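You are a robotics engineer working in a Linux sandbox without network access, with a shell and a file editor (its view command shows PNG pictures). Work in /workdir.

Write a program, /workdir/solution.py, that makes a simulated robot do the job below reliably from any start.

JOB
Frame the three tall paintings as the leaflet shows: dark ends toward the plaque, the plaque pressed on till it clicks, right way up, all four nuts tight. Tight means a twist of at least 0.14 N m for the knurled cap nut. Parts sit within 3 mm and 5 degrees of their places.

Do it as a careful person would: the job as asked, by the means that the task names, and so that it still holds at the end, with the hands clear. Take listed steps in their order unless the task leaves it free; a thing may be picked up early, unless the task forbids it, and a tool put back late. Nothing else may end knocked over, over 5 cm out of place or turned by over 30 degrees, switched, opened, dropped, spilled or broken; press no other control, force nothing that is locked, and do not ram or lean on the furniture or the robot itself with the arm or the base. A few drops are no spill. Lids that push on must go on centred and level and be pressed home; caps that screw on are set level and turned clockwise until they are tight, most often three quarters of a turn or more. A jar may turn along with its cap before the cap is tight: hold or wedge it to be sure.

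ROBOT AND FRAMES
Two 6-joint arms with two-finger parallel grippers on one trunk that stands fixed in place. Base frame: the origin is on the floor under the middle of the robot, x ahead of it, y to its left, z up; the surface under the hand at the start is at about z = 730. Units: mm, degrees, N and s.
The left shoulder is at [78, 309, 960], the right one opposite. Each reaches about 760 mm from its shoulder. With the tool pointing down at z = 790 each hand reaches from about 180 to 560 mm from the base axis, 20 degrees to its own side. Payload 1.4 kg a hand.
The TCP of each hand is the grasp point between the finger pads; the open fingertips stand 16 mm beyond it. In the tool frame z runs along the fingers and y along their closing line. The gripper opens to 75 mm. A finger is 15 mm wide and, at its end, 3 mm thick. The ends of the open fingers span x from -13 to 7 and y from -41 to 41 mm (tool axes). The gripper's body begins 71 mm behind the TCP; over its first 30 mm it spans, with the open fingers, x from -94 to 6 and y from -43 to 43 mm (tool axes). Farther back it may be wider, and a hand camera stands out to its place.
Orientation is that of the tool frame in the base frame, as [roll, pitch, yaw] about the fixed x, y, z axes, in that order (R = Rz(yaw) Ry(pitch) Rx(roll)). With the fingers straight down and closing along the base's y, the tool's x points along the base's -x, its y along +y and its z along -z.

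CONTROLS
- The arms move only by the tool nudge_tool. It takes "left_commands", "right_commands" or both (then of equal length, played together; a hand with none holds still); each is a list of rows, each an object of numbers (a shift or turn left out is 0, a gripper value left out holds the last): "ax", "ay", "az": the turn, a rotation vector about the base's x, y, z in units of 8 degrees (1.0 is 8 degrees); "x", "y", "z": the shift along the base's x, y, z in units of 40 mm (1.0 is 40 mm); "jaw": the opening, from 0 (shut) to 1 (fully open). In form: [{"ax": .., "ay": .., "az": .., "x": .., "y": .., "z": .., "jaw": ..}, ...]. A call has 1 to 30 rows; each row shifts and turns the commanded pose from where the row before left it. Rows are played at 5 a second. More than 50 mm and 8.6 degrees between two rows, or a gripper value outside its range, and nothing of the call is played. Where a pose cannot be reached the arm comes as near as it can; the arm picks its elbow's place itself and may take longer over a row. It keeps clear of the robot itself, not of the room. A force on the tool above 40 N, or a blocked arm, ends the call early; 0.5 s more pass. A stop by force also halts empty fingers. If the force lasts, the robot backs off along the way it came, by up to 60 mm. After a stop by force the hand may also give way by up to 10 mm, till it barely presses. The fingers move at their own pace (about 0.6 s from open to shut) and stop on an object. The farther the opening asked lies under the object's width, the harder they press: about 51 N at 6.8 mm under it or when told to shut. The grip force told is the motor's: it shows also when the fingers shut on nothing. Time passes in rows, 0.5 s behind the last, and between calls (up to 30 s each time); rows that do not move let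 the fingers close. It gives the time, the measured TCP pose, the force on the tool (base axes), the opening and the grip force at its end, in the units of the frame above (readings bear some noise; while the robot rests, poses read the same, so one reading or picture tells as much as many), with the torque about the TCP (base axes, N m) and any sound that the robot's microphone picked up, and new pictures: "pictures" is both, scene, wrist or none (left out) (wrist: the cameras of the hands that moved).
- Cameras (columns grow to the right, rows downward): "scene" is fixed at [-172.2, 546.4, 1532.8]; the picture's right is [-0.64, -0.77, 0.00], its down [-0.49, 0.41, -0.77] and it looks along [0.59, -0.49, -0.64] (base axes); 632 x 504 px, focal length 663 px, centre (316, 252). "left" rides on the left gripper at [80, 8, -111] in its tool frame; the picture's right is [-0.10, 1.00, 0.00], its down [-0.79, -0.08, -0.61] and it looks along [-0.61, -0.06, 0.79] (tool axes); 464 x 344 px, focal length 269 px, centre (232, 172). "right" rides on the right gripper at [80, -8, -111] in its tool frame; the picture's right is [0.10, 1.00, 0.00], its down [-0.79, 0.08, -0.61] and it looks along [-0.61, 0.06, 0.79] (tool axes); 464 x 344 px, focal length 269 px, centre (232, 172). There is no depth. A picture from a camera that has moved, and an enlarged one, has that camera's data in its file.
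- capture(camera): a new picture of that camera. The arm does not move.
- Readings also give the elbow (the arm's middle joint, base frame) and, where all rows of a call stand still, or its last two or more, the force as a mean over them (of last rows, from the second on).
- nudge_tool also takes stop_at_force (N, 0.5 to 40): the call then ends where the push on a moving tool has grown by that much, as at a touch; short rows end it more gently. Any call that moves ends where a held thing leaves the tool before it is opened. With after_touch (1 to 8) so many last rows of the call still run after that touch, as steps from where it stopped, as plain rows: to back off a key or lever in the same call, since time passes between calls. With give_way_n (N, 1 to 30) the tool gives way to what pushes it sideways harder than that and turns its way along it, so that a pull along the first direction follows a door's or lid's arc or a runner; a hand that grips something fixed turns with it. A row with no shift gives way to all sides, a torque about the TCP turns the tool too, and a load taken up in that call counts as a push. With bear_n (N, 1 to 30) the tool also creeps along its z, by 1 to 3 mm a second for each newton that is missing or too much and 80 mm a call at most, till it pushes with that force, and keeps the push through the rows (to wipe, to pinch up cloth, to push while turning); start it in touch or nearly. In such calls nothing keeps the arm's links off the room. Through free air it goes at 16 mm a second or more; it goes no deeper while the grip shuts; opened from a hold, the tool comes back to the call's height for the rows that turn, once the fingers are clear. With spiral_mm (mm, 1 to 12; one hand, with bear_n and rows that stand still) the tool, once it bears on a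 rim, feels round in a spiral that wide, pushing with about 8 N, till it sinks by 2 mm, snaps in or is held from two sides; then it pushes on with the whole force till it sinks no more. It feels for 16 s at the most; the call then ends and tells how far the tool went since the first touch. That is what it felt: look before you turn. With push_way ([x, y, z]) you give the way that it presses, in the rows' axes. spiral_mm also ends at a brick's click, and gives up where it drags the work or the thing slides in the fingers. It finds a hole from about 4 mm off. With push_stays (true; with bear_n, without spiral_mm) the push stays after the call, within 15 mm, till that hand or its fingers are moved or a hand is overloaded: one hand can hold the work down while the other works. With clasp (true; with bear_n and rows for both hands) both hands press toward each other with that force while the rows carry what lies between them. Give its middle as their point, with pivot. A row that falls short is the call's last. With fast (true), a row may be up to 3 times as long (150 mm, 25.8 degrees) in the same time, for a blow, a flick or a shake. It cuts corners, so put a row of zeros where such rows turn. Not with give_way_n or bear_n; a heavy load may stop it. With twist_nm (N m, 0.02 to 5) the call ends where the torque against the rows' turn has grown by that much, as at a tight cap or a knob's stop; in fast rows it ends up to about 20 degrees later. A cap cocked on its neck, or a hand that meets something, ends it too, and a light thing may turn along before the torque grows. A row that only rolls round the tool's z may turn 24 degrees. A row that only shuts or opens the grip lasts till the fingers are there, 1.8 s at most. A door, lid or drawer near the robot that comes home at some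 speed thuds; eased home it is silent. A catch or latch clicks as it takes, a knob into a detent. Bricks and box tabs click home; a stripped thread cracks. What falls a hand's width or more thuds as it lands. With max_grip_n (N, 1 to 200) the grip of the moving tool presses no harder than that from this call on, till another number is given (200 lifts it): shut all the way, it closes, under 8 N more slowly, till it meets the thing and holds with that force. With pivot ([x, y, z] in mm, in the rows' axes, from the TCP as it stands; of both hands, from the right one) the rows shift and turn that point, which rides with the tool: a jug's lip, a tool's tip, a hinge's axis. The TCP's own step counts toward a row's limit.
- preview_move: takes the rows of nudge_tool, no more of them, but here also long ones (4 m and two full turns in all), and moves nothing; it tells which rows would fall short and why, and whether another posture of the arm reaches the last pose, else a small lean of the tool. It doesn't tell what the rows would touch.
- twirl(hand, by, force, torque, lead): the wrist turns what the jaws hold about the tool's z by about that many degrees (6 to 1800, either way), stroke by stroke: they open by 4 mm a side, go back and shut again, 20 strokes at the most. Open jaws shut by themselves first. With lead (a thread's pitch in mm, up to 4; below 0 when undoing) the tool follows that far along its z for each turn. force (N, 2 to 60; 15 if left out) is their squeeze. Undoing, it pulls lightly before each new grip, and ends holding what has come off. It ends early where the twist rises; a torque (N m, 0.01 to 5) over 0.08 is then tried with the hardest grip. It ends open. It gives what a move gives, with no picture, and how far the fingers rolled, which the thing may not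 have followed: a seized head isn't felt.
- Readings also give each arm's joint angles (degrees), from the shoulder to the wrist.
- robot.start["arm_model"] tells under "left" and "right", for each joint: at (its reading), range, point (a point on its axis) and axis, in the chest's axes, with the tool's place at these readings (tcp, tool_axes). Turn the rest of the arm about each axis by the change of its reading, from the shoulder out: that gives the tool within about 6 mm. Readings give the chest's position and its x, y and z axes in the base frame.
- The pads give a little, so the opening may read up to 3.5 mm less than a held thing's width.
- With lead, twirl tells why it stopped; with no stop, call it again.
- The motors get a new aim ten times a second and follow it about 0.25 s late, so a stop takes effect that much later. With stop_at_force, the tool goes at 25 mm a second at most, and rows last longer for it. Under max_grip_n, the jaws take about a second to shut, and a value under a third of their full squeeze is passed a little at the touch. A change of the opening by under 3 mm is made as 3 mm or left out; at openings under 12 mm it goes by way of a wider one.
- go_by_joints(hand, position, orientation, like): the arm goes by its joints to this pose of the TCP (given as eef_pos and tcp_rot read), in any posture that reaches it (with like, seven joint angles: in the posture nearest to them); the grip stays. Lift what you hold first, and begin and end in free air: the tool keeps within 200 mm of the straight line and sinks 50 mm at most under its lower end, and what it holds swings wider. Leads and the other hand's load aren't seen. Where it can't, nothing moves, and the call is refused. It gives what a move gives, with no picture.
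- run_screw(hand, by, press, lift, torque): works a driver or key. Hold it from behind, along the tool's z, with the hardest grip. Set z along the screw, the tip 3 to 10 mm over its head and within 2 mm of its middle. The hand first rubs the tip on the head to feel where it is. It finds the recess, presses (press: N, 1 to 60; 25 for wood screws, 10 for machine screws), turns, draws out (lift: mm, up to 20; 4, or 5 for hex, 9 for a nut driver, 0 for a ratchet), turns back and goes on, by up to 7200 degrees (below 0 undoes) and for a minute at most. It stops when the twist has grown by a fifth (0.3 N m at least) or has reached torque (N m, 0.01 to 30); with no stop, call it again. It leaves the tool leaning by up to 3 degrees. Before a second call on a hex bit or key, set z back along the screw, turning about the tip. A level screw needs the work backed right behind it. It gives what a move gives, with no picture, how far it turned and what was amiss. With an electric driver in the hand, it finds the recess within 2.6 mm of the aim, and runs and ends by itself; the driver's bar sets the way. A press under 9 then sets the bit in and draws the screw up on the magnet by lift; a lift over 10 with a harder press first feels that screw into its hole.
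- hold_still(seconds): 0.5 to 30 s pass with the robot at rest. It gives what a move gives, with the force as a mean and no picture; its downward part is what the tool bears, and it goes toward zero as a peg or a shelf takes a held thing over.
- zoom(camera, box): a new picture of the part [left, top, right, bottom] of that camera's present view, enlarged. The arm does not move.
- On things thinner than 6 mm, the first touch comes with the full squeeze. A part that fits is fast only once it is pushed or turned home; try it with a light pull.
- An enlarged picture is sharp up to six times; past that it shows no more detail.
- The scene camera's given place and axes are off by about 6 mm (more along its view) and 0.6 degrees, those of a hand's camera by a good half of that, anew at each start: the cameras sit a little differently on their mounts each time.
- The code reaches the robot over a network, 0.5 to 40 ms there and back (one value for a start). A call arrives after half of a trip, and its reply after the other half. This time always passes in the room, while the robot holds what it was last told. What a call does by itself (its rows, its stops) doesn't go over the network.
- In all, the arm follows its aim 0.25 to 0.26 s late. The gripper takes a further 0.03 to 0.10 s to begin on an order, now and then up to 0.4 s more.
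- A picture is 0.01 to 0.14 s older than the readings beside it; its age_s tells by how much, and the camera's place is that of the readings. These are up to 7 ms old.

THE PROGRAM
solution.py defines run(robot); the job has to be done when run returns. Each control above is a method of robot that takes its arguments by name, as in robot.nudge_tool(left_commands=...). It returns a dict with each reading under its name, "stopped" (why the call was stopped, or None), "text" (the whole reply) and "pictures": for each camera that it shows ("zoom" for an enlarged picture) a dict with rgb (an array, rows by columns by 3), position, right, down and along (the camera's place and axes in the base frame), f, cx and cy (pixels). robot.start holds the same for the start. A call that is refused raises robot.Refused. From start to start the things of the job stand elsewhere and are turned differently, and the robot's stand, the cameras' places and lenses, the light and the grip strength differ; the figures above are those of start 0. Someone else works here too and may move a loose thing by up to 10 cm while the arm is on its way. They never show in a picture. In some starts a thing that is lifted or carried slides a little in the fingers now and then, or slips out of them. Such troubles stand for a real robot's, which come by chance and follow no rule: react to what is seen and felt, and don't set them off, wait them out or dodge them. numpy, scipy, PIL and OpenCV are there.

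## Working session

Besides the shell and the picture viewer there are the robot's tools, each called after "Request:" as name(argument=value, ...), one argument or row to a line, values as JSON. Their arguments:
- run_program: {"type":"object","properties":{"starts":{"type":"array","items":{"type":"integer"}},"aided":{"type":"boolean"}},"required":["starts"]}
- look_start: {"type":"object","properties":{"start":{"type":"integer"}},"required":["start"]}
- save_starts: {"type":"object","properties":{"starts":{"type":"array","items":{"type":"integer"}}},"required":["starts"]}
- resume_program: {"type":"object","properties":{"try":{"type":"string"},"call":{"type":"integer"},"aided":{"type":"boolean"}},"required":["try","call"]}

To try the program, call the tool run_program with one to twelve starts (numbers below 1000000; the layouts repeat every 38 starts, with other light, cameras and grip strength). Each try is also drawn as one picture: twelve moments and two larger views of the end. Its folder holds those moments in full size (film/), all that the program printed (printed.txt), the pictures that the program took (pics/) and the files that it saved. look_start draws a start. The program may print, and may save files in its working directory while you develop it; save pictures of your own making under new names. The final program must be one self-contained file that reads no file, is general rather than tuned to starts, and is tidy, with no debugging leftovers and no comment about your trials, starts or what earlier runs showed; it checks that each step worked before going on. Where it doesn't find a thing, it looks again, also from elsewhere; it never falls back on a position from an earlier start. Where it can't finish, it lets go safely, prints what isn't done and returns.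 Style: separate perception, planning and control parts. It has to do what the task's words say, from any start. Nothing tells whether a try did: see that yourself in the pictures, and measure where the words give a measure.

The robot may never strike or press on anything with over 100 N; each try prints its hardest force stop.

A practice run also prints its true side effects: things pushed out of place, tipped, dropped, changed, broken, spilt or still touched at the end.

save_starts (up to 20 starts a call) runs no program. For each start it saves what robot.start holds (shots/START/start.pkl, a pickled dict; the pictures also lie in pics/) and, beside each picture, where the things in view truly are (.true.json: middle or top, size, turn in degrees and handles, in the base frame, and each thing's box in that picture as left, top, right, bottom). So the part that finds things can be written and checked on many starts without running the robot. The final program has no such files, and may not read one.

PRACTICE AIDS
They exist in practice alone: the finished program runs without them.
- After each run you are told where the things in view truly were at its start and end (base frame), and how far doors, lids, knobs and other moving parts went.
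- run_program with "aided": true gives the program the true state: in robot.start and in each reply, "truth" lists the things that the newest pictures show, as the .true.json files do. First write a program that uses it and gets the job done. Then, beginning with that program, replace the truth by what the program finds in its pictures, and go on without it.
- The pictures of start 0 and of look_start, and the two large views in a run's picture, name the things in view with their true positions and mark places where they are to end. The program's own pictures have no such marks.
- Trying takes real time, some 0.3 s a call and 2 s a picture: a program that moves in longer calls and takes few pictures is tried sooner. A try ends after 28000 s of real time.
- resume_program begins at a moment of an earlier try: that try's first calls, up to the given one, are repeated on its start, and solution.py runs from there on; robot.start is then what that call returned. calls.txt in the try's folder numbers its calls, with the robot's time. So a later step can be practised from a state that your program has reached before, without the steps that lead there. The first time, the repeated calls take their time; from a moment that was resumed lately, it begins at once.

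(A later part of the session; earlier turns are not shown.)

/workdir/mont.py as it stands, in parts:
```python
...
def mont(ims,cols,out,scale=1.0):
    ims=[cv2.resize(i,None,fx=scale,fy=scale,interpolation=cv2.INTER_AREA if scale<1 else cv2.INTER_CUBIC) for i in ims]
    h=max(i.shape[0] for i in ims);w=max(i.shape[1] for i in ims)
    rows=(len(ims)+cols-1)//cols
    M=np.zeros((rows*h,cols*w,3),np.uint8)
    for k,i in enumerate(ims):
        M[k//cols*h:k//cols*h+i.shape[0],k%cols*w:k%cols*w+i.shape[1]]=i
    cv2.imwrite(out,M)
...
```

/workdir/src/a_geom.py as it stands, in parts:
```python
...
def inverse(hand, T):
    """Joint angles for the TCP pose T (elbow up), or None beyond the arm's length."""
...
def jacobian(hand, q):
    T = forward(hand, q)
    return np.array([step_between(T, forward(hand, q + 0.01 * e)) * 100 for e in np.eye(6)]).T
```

Request:
run_program(
  starts=[12,1,20,8],
  aided=true,
)

```text
start 12: the program ran to its end; ended at 178 s after 108 calls; force stops 0; side effects: none; picture: runs/007_start12/film.png
truly, at the start (base frame, mm): frame back board middle [449.0, -76.0, 752.0], turned -86.0 degrees; mounting cleat middle [352.0, -268.0, 745.0], turned -90.0 degrees; tall orange painting middle [500.0, -360.0, 746.0], turned -90.0 degrees; mounting cleat middle [352.0, -334.0, 745.0], turned -90.0 degrees; tall pink painting middle [500.0, -442.0, 746.0], turned -90.0 degrees; mounting cleat middle [352.0, -400.0, 745.0], turned -90.0 degrees; tall blue painting middle [500.0, -278.0, 746.0], turned -90.0 degrees; long frame rail middle [440.0, 317.0, 750.0], turned -3.0 degrees; short frame rail middle [434.0, 222.0, 750.0], turned -3.0 degrees; long frame rail middle [437.0, 269.0, 750.0], turned -3.0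 degrees; short frame rail middle [432.0, 174.0, 750.0], turned -3.0 degrees; title plaque middle [352.0, -458.0, 745.0], turned 0.0 degrees; knurled cap nut middle [264.0, 120.0, 738.0], turned -90.0 degrees; knurled cap nut middle [394.0, 130.0, 746.0], turned -66.0 degrees; knurled cap nut middle [466.0, 82.0, 746.0], turned 172.0 degrees; knurled cap nut middle [509.0, 112.0, 746.0], turned -93.0 degrees
truly, at the end (base frame, mm): frame back board middle [449.0, -76.0, 752.0], turned -86.0 degrees; mounting cleat middle [352.0, -268.0, 745.0], turned -90.0 degrees; tall orange painting middle [500.0, -360.0, 746.0], turned -90.0 degrees; mounting cleat middle [352.0, -334.0, 745.0], turned -90.0 degrees; tall pink painting middle [500.0, -442.0, 746.0], turned -90.0 degrees; mounting cleat middle [352.0, -400.0, 745.0], turned -90.0 degrees; tall blue painting middle [500.0, -278.0, 746.0], turned -90.0 degrees; long frame rail middle [440.0, 317.0, 750.0], turned -3.0 degrees; short frame rail middle [434.0, 222.0, 750.0], turned -3.0 degrees; long frame rail middle [437.0, 269.0, 750.0], turned -3.0 degrees; short frame rail middle [432.0, 174.0, 750.0], turned -3.0 degrees; title plaque middle [352.0, -458.0, 745.0], turned 0.0 degrees; knurled cap nut middle [264.0, 120.0, 738.0], turned -90.0 degrees; knurled cap nut middle [394.0, 130.0, 746.0], turned -66.0 degrees; knurled cap nut middle [466.0, 82.0, 746.0], turned 172.0 degrees; knurled cap nut middle [509.0, 112.0, 746.0], turned -93.0 degrees
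wall 2226.8109154701233
wall 2338.0066480636597 111.19573521614075

start 1: the program ran to its end; ended at 183 s after 108 calls; force stops 0; side effects: none; picture: runs/007_start1/film.png
truly, at the start (base frame, mm): frame back board middle [410.0, 28.0, 752.0], turned -15.0 degrees; mounting cleat middle [352.0, -168.0, 745.0], turned -90.0 degrees; tall orange painting middle [500.0, -260.0, 746.0], turned -90.0 degrees; mounting cleat middle [352.0, -234.0, 745.0], turned -90.0 degrees; tall pink painting middle [500.0, -342.0, 746.0], turned -90.0 degrees; mounting cleat middle [352.0, -300.0, 745.0], turned -90.0 degrees; tall blue painting middle [500.0, -178.0, 746.0], turned -90.0 degrees; long frame rail middle [410.0, 438.0, 750.0], turned 7.0 degrees; short frame rail middle [422.0, 343.0, 750.0], turned 7.0 degrees; long frame rail middle [416.0, 390.0, 750.0], turned 7.0 degrees; short frame rail middle [427.0, 295.0, 750.0], turned 7.0 degrees; title plaque middle [303.0, -364.0, 745.0], turned -24.0 degrees; knurled cap nut middle [292.0, 206.0, 742.0], turned 94.0 degrees; knurled cap nut middle [389.0, 233.0, 746.0], turned 4.0 degrees; knurled cap nut middle [446.0, 222.0, 746.0], turned 174.0 degrees; knurled cap nut middle [510.0, 230.0, 746.0], turned -137.0 degrees
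truly, at the end (base frame, mm): frame back board middle [410.0, 28.0, 752.0], turned -15.0 degrees; mounting cleat middle [352.0, -168.0, 745.0], turned -90.0 degrees; tall orange painting middle [500.0, -260.0, 746.0], turned -90.0 degrees; mounting cleat middle [352.0, -234.0, 745.0], turned -90.0 degrees; tall pink painting middle [500.0, -342.0, 746.0], turned -90.0 degrees; mounting cleat middle [352.0, -300.0, 745.0], turned -90.0 degrees; tall blue painting middle [500.0, -178.0, 746.0], turned -90.0 degrees; long frame rail middle [410.0, 438.0, 750.0], turned 7.0 degrees; short frame rail middle [422.0, 343.0, 750.0], turned 7.0 degrees; long frame rail middle [416.0, 390.0, 750.0], turned 7.0 degrees; short frame rail middle [427.0, 295.0, 750.0], turned 7.0 degrees; title plaque middle [303.0, -364.0, 745.0], turned -24.0 degrees; knurled cap nut middle [292.0, 206.0, 742.0], turned 94.0 degrees; knurled cap nut middle [389.0, 233.0, 746.0], turned 4.0 degrees; knurled cap nut middle [446.0, 222.0, 746.0], turned 174.0 degrees; knurled cap nut middle [510.0, 230.0, 746.0], turned -137.0 degrees
wall 2227.487502336502
wall 2341.704627752304 114.21712756156921

start 20: the program ran to its end; ended at 179 s after 108 calls; force stops 0; side effects: none; picture: runs/007_start20/film.png
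truly, at the start (base frame, mm): frame back board middle [447.0, -44.0, 752.0], turned -89.0 degrees; mounting cleat middle [352.0, -218.0, 745.0], turned -90.0 degrees; tall orange painting middle [500.0, -310.0, 746.0], turned -90.0 degrees; mounting cleat middle [352.0, -284.0, 745.0], turned -90.0 degrees; tall pink painting middle [500.0, -392.0, 746.0], turned -90.0 degrees; mounting cleat middle [352.0, -350.0, 745.0], turned -90.0 degrees; tall blue painting middle [500.0, -228.0, 746.0], turned -90.0 degrees; long frame rail middle [484.0, 370.0, 750.0], turned -1.0 degrees; short frame rail middle [430.0, 265.0, 750.0], turned 0.0 degrees; long frame rail middle [430.0, 313.0, 750.0], turned 0.0 degrees; short frame rail middle [430.0, 217.0, 750.0], turned 0.0 degrees; knurled cap nut middle [266.0, 203.0, 738.0], turned -6.0 degrees; knurled cap nut middle [412.0, 162.0, 746.0], turned -3.0 degrees; knurled cap nut middle [457.0, 160.0, 746.0], turned -90.0 degrees; knurled cap nut middle [526.0, 128.0, 746.0], turned -148.0 degrees; frame rail board middle [430.0, 255.0, 734.0], turned -90.0 degrees
truly, at the end (base frame, mm): frame back board middle [447.0, -44.0, 752.0], turned -89.0 degrees; mounting cleat middle [352.0, -218.0, 745.0], turned -90.0 degrees; tall orange painting middle [500.0, -310.0, 746.0], turned -90.0 degrees; mounting cleat middle [352.0, -284.0, 745.0], turned -90.0 degrees; tall pink painting middle [500.0, -392.0, 746.0], turned -90.0 degrees; mounting cleat middle [352.0, -350.0, 745.0], turned -90.0 degrees; tall blue painting middle [500.0, -228.0, 746.0], turned -90.0 degrees; long frame rail middle [484.0, 370.0, 750.0], turned -1.0 degrees; short frame rail middle [430.0, 265.0, 750.0], turned 0.0 degrees; long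 frame rail middle [430.0, 313.0, 750.0], turned 0.0 degrees; short frame rail middle [430.0, 217.0, 750.0], turned 0.0 degrees; title plaque middle [352.0, -408.0, 745.0], turned 0.0 degrees; knurled cap nut middle [412.0, 162.0, 746.0], turned -3.0 degrees; knurled cap nut middle [457.0, 160.0, 746.0], turned -90.0 degrees; knurled cap nut middle [526.0, 128.0, 746.0], turned -148.0 degrees; canvas board middle [430.0, -310.0, 734.0], turned -90.0 degrees
wall 2227.6717019081116
wall 2339.5062758922577 111.83457612991333

start 8: the program ran to its end; ended at 180 s after 108 calls; force stops 0; side effects: none; picture: runs/007_start8/film.png
truly, at the start (base frame, mm): frame back board middle [423.0, -17.0, 752.0], turned -93.0 degrees; mounting cleat middle [352.0, -218.0, 745.0], turned -90.0 degrees; tall orange painting middle [500.0, -310.0, 746.0], turned -90.0 degrees; mounting cleat middle [352.0, -284.0, 745.0], turned -90.0 degrees; tall pink painting middle [500.0, -416.0, 746.0], turned 21.0 degrees; mounting cleat middle [352.0, -350.0, 745.0], turned -90.0 degrees; tall blue painting middle [500.0, -228.0, 746.0], turned -90.0 degrees; long frame rail middle [430.0, 361.0, 750.0], turned 0.0 degrees; short frame rail middle [430.0, 265.0, 750.0], turned 0.0 degrees; long frame rail middle [389.0, 318.0, 750.0], turned 180.0 degrees; short frame rail middle [430.0, 217.0, 750.0], turned 0.0 degrees; title plaque middle [352.0, -408.0, 745.0], turned 0.0 degrees; knurled cap nut middle [275.0, 265.0, 738.0], turned -44.0 degrees; knurled cap nut middle [421.0, 168.0, 746.0], turned 44.0 degrees; knurled cap nut middle [457.0, 160.0, 746.0], turned -90.0 degrees; knurled cap nut middle [498.0, 135.0, 746.0], turned 179.0 degrees
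truly, at the end (base frame, mm): frame back board middle [423.0, -17.0, 752.0], turned -93.0 degrees; mounting cleat middle [352.0, -218.0, 745.0], turned -90.0 degrees; tall orange painting middle [500.0, -310.0, 746.0], turned -90.0 degrees; mounting cleat middle [352.0, -284.0, 745.0], turned -90.0 degrees; tall pink painting middle [500.0, -416.0, 746.0], turned 21.0 degrees; mounting cleat middle [352.0, -350.0, 745.0], turned -90.0 degrees; tall blue painting middle [500.0, -228.0, 746.0], turned -90.0 degrees; long frame rail middle [430.0, 361.0, 750.0], turned 0.0 degrees; short frame rail middle [430.0, 265.0, 750.0], turned 0.0 degrees; long frame rail middle [389.0, 318.0, 750.0], turned 180.0 degrees; short frame rail middle [430.0, 217.0, 750.0], turned 0.0 degrees; title plaque middle [352.0, -408.0, 745.0], turned 0.0 degrees; knurled cap nut middle [275.0, 265.0, 738.0], turned -44.0 degrees; knurled cap nut middle [421.0, 168.0, 746.0], turned 44.0 degrees; knurled cap nut middle [457.0, 160.0, 746.0], turned -90.0 degrees; knurled cap nut middle [498.0, 135.0, 746.0], turned 179.0 degrees
wall 2226.813435316086
wall 2340.5360684394836 113.72263503074646
```

```bash
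cd /workdir; cat > an1.py <<'E'
import sys,pickle
sys.path.insert(0,'src')
from a_geom import *
import matplotlib; matplotlib.use('Agg'); import matplotlib.pyplot as plt
np.set_printoptions(precision=2,suppress=True,linewidth=160)
fig,ax=plt.subplots(4,6,figsize=(19,11))
for k,s in enumerate((12,1)):
    N=pickle.load(open(f'runs/007_start{s}/notes.pkl','rb'))
    prev={}
    for n,tag,h,C,M in N:
        qc,qm=inverse(h,C),inverse(h,M)
        if h in prev and tag in('small','pic'):
            for j in range(6):
                if tag=='small': ax[k*2,j].plot(qc[j]-prev[h][j],qm[j]-prev[h][j],'b.')
                else: ax[k*2+1,j].plot(qc[j]-prev[h][j],qm[j]-qc[j],'r.' if h=='right' else 'g.')
        prev[h]=qm
for a in ax.ravel(): a.grid()
plt.tight_layout();plt.savefig('v/a.png',dpi=90)
E
python3 an1.py
```

```text
Traceback (most recent call last):
  File "/workdir/an1.py", line 4, in <module>
    import matplotlib; matplotlib.use('Agg'); import matplotlib.pyplot as plt
    ^^^^^^^^^^^^^^^^^
ModuleNotFoundError: No module named 'matplotlib'
```

View /workdir/v/a.png

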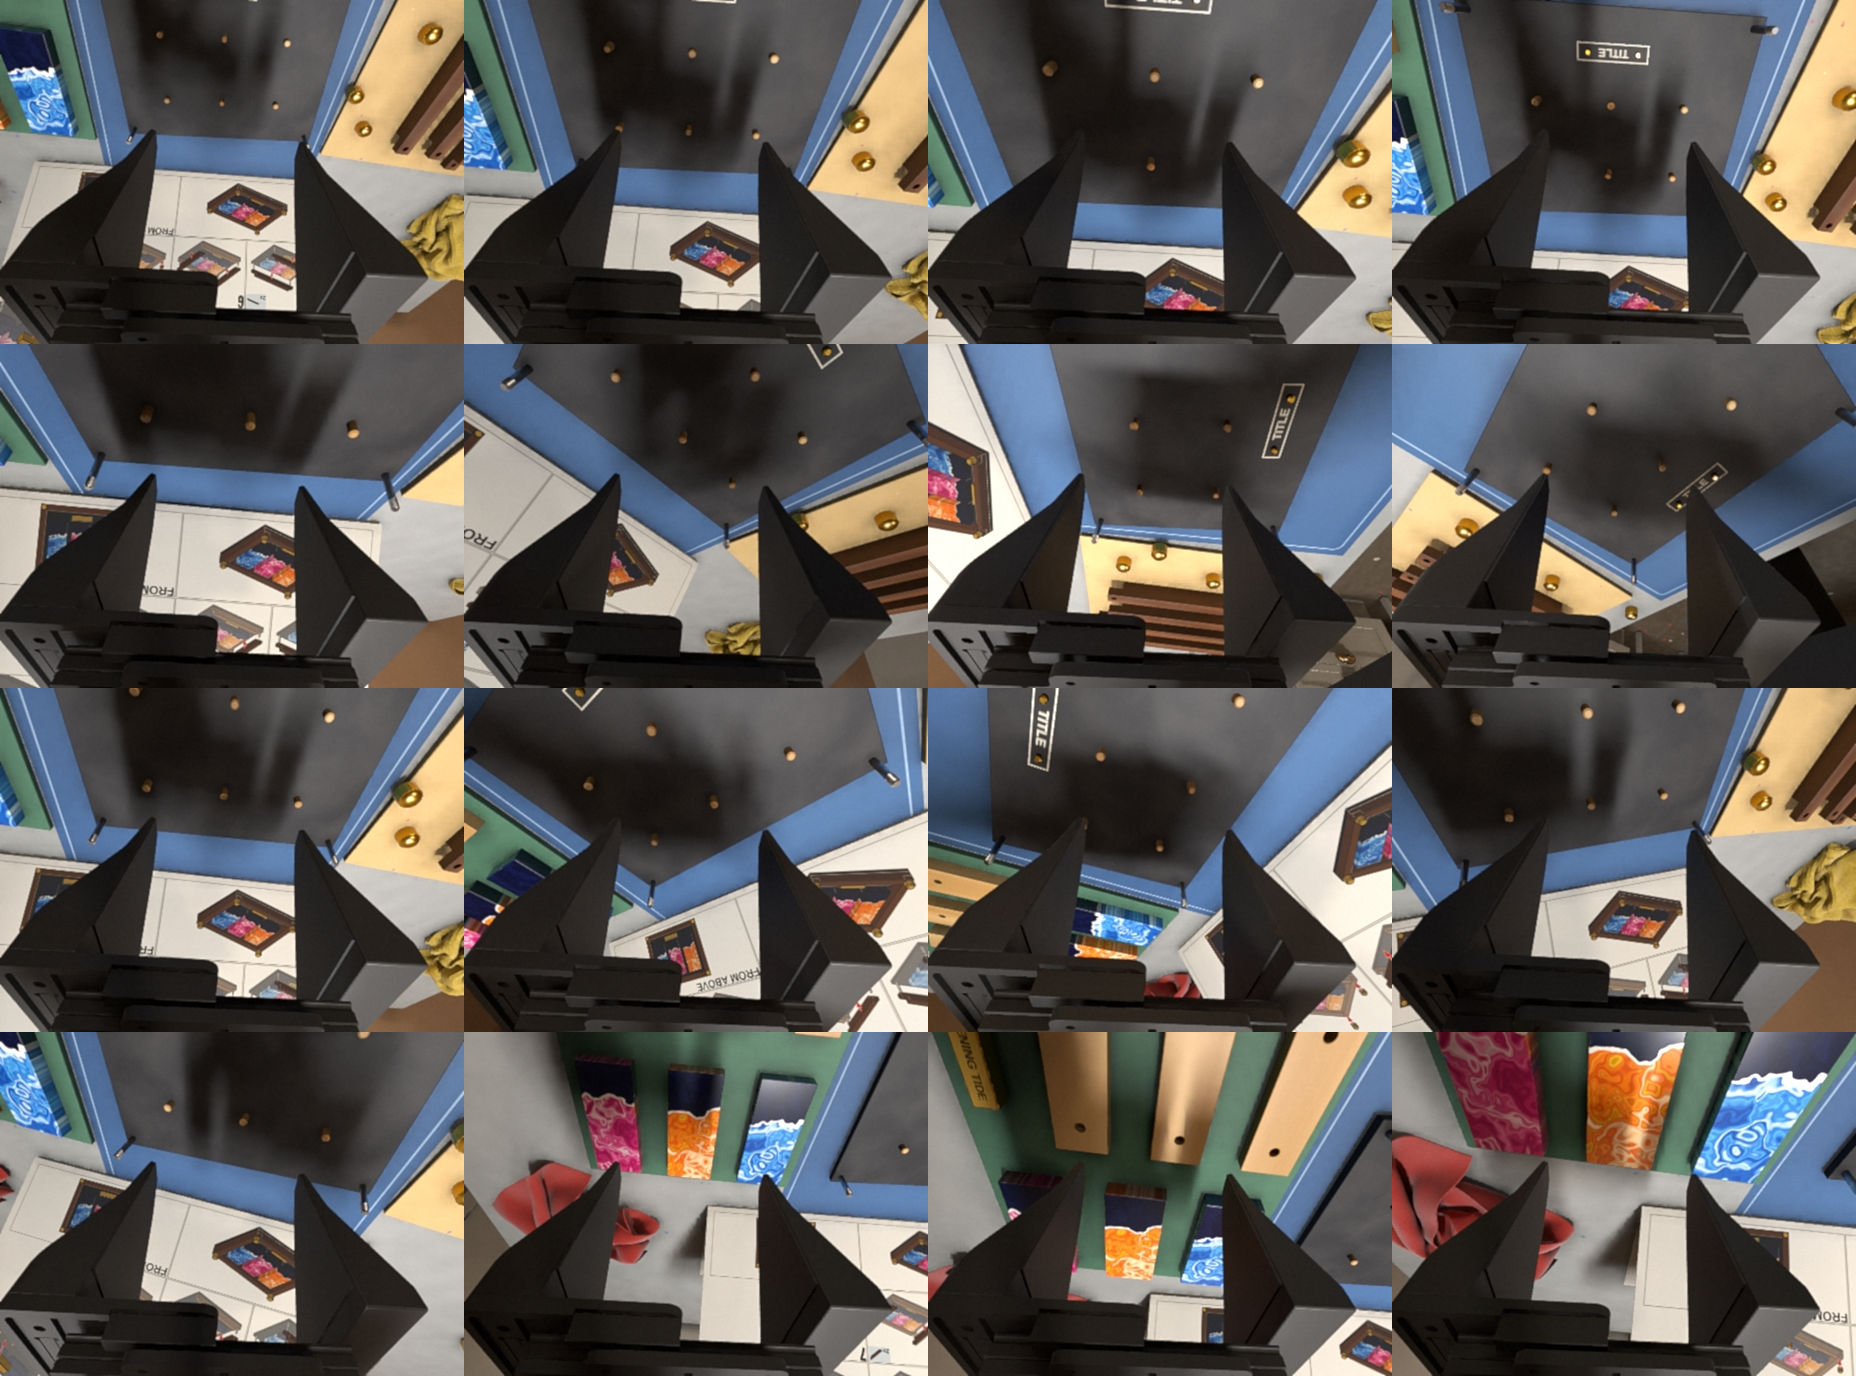

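```bash
cd /workdir; cat > plot.py <<'E'
import cv2,numpy as np
COL=[(200,0,0),(0,0,220),(0,140,0),(0,140,220),(160,0,160),(0,0,0),(150,150,0)]
def panel(series,w=300,h=220,title='',line=False):
    im=np.full((h,w,3),255,np.uint8)
    al=np.vstack([np.array(s,float).reshape(-1,2) for s in series]); lo=al.min(0);hi=al.max(0);m=(hi-lo)*.05+1e-9;lo-=m;hi+=m
    f=lambda p:(int(38+(p[0]-lo[0])/(hi[0]-lo[0])*(w-42)),int(h-16-(p[1]-lo[1])/(hi[1]-lo[1])*(h-30)))
    for d in (0,1):
        st=10**np.floor(np.log10((hi[d]-lo[d])/2.5)); st*=5 if (hi[d]-lo[d])/st>16 else 2 if (hi[d]-lo[d])/st>7 else 1
        for v in np.arange(np.ceil(lo[d]/st)*st,hi[d],st):
            a,b=lo.copy(),hi.copy();a[d]=b[d]=v
            cv2.line(im,f(a),f(b),(120,)*3 if abs(v)<1e-9 else (220,)*3)
            cv2.putText(im,'%g'%round(v,4),(f(a)[0]-8,h-3) if d==0 else (0,f(a)[1]+3),0,0.33,(0,0,0))
    for k,s in enumerate(series):
        s=np.array(s,float).reshape(-1,2)
        for i,p in enumerate(s):
            cv2.circle(im,f(p),2,COL[k%7],-1)
            if line and i: cv2.line(im,f(s[i-1]),f(p),COL[k%7])
    cv2.putText(im,title,(40,10),0,0.4,(0,0,0));return im
E
cat > an1.py <<'E'
import sys,pickle
sys.path.insert(0,'src')
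from a_geom import *
from plot import panel; from mont import mont
A=[[[] for s in range(4)] for j in range(6)];B=[[[] for s in range(4)] for j in range(6)]
for k,s in enumerate((12,1,20,8)):
    N=pickle.load(open(f'runs/007_start{s}/notes.pkl','rb'))
    prev={}
    for n,tag,h,C,M in N:
        qc,qm=inverse(h,C),inverse(h,M)
        if h in prev and tag in('small','pic'):
            for j in range(6):
                if tag=='small': A[j][k].append((qc[j]-prev[h][j],qm[j]-prev[h][j]))
                else: B[j][k].append((qc[j]-prev[h][j],qm[j]-qc[j]))
        prev[h]=qm
mont([panel(a,title=f'j{j+1} moved vs cmd-prev') for j,a in enumerate(A)]+[panel(a,title=f'j{j+1} err vs step') for j,a in enumerate(B)],6,'v/p.png')
E
python3 an1.py
```

```text
(no output)
```

View /workdir/v/p.png

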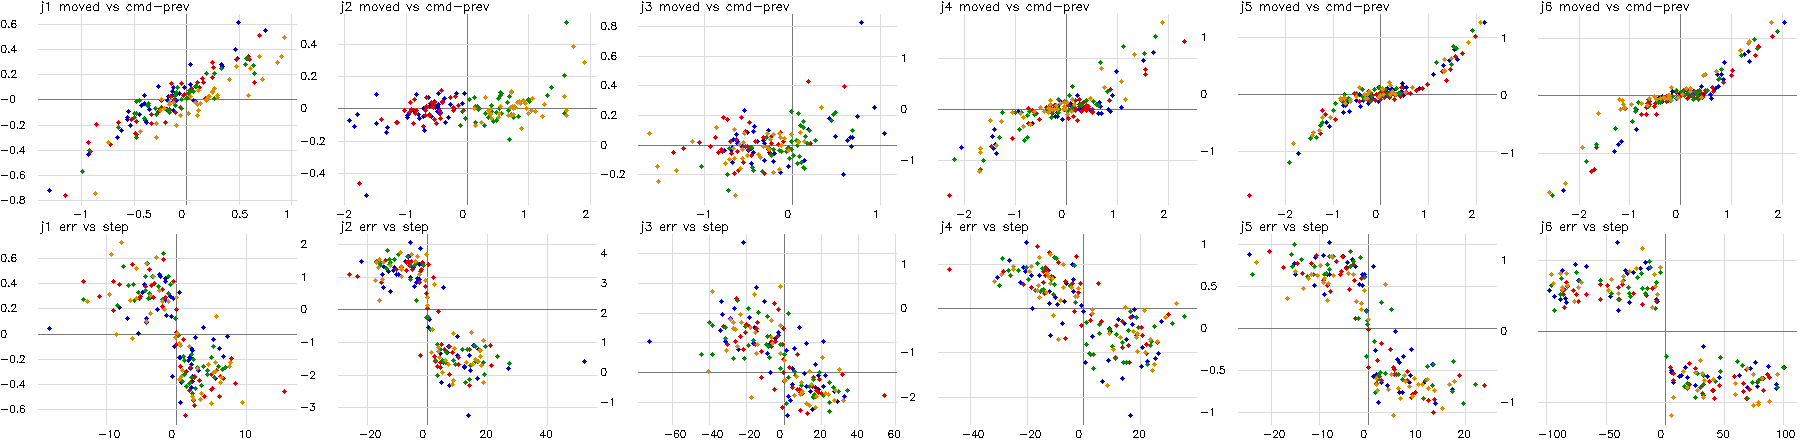

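```bash
cd /workdir; cat > dev.py <<'E'
import sys,pickle
sys.path.insert(0,'/workdir/src')
import numpy as np,cv2
from plot import panel; from mont import mont
np.set_printoptions(precision=2,suppress=True,linewidth=170)
def load(run):
    L=pickle.load(open(f'/workdir/runs/{run}/log.pkl','rb'))
    return L
def pic(p):
    p=dict(p); p['rgb']=cv2.imdecode(np.frombuffer(p['png'],np.uint8),1); return p
E
cat > an2.py <<'E'
from dev import *
from a_geom import *
ims=[]
A=[[[] for s in range(4)] for j in range(6)]
for k,s in enumerate((12,1,20,8)):
    L=load(f'007_start{s}');N=pickle.load(open(f'runs/007_start{s}/notes.pkl','rb'))
    for n,tag,h,C,M in N:
        r=L[n][2]
        if tag=='jaw' and s==1:
            print(h,r[h+'_opening'],r[h+'_gripper_force']); 
            if r[h+'_opening']<10 or r[h+'_opening']>70: ims.append(cv2.resize(pic(r['pictures'][h])['rgb'][...,::-1],None,fx=2,fy=2,interpolation=cv2.INTER_CUBIC))
        if tag in('small','pic'):
            qc,qm=inverse(h,C),inverse(h,M); J=jacobian(h,qm)
            tau=(J[:3].T@np.array(r[h+'_force'])/1000*57.3+J[3:].T@np.array(r[h+'_moment']))
            for j in range(6):A[j][k].append((qc[j]-qm[j],tau[j]))
for j in range(6):
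    a=np.vstack(A[j]);c=np.polyfit(a[:,1],a[:,0],1);print(j,c,(np.polyval(c,a[:,1])-a[:,0]).std())
mont([panel(a,title=f'j{j+1} tau vs lag') for j,a in enumerate(A)],6,'v/p.png')
ims=[(255*(i/255.)**0.6).astype(np.uint8) for i in ims]
mont(ims,2,'v/a.png')
E
python3 an2.py
```

```text
right 50.0 0.1
right 25.0 0.0
right 0.0 42.3
right 74.8 0.1
left 50.0 0.0
left 25.0 0.1
left 0.0 42.0
left 75.0 0.1
0 [-0.33 -0.02] 0.26769775357824926
1 [ 0.65 -0.1 ] 0.8987085080805935
2 [-0.27 -0.33] 0.5833028027803259
3 [ 0.15 -0.06] 0.5933070534417015
4 [-0.84 -0.01] 0.5883136666685287
5 [-0.76  0.02] 0.565176841943352
```

View /workdir/v/p.png

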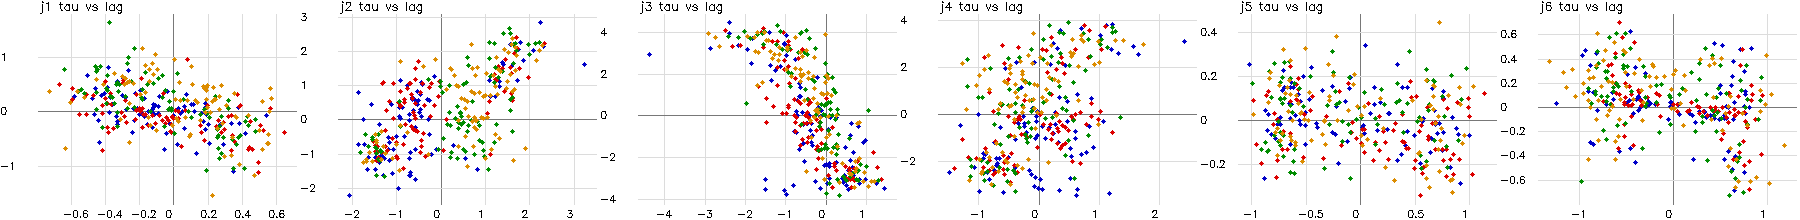

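View /workdir/v/a.png

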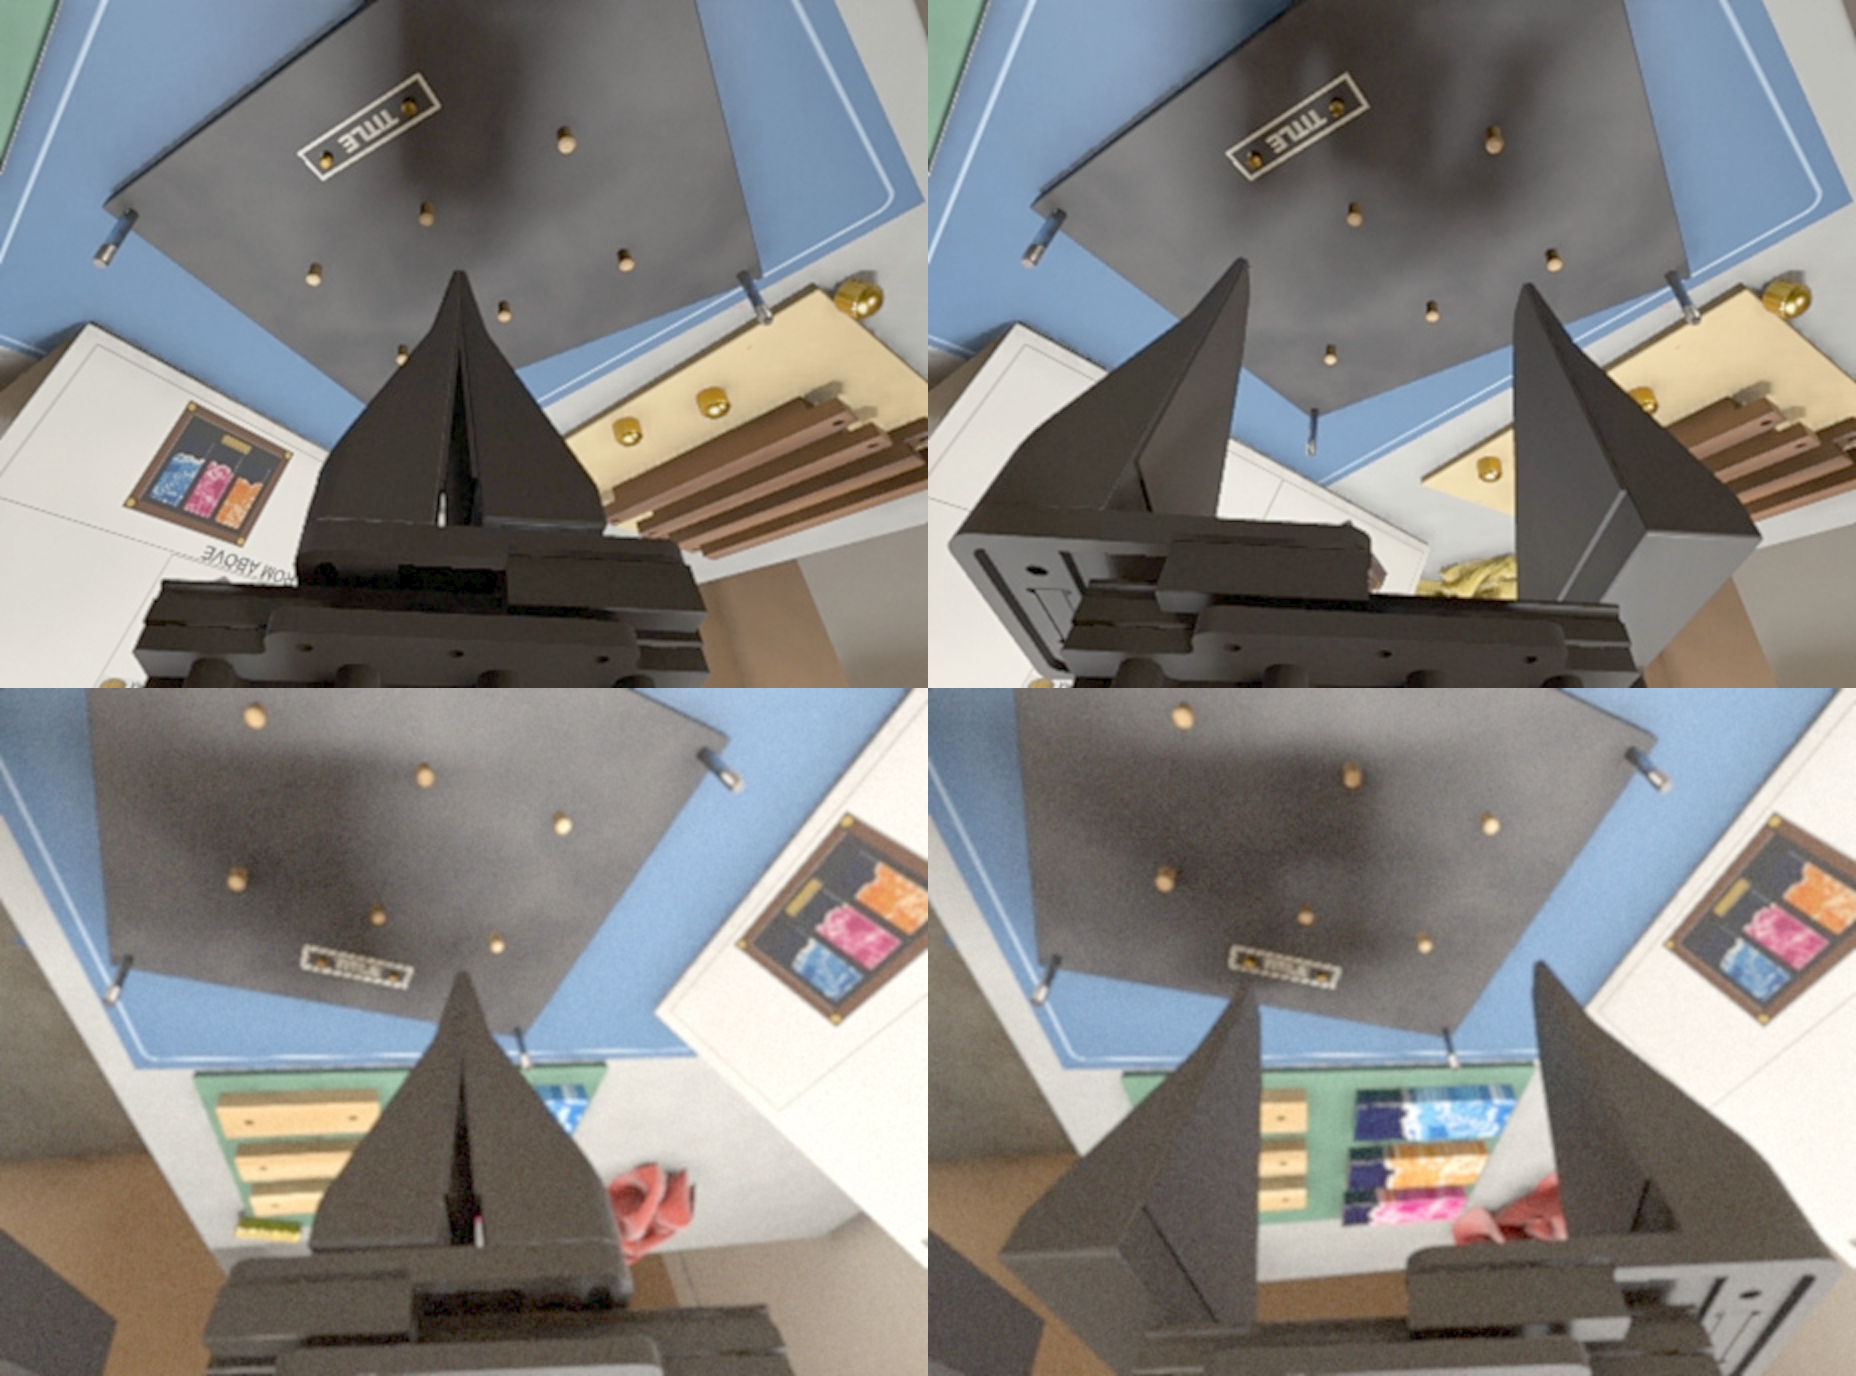

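```bash
cd /workdir; cat > an3.py <<'E'
from dev import *
from a_geom import *
import json
c=json.load(open('runs/004_start29/pics/006_zoom.json'))
K=np.array([[c['f'],0,c['cx']],[0,c['f'],c['cy']],[0,0,1]])
# board frame: x right, y up when plaque at the bottom. yaw -170 => x ~ -X, y ~ -Y
obj=np.array([[119,-99,0],[-119,-99,0],[-119,99,0],[119,99,0.]]);img=np.array([(19,227),(417,105),(597,296),(160,452.)])
ok,rv,tv=cv2.solvePnP(obj,img,K,None);R=cv2.Rodrigues(rv)[0];C=-R.T@tv.ravel()
print(C,cv2.projectPoints(obj,rv,tv,K,None)[0].reshape(-1,2)-img)
def bp(u,z=0):
    d=R.T@np.linalg.solve(K,[*u,1]);return C+d*(z-C[2])/d[2]
for u in [(165,266),(279,230),(388,195),(220,347),(338,305),(451,267),(213,197),(281,177),(193,199),(292,167),(302,180),(203,212)]:print(bp(u))
for u in [(165,254),(279,217),(388,182),(220,333),(338,292),(451,254)]:print(bp(u,10))
for u in [(30,176),(407,65),(576,240),(163,383)]:print(bp(u,35))
print(bp((597,310),-10),bp((160,467),-10))
E
python3 an3.py
```

```text
[315.45 753.19 637.17] [[ 0.75 -0.6 ]
 [-0.83  0.5 ]
 [ 0.56 -0.43]
 [-0.49  0.52]]
[ 64.13 -29.85   0.  ]
[ -0.43 -29.32   0.  ]
[-65.2  -29.26   0.  ]
[64.7  43.35  0.  ]
[-0.43 42.13  0.  ]
[-65.1   42.52   0.  ]
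[ 18.56 -73.55   0.  ]
[-21.42 -72.57   0.  ]
[ 28.76 -77.1    0.  ]
[-30.69 -78.23   0.  ]
[-30.31 -64.43   0.  ]
[ 28.62 -63.6    0.  ]
[ 64.32 -26.85  10.  ]
[ -0.18 -27.33  10.  ]
[-64.6  -27.51  10.  ]
[64.47 44.8  10.  ]
[ 0.04 44.05 10.  ]
[-64.25  44.23  10.  ]
[110.92 -91.28  35.  ]
[-109.58  -90.8    35.  ]
[-108.8    92.58   35.  ]
[111.22  93.01  35.  ]
[-119.42   98.53  -10.  ] [119.38  97.95 -10.  ]
```

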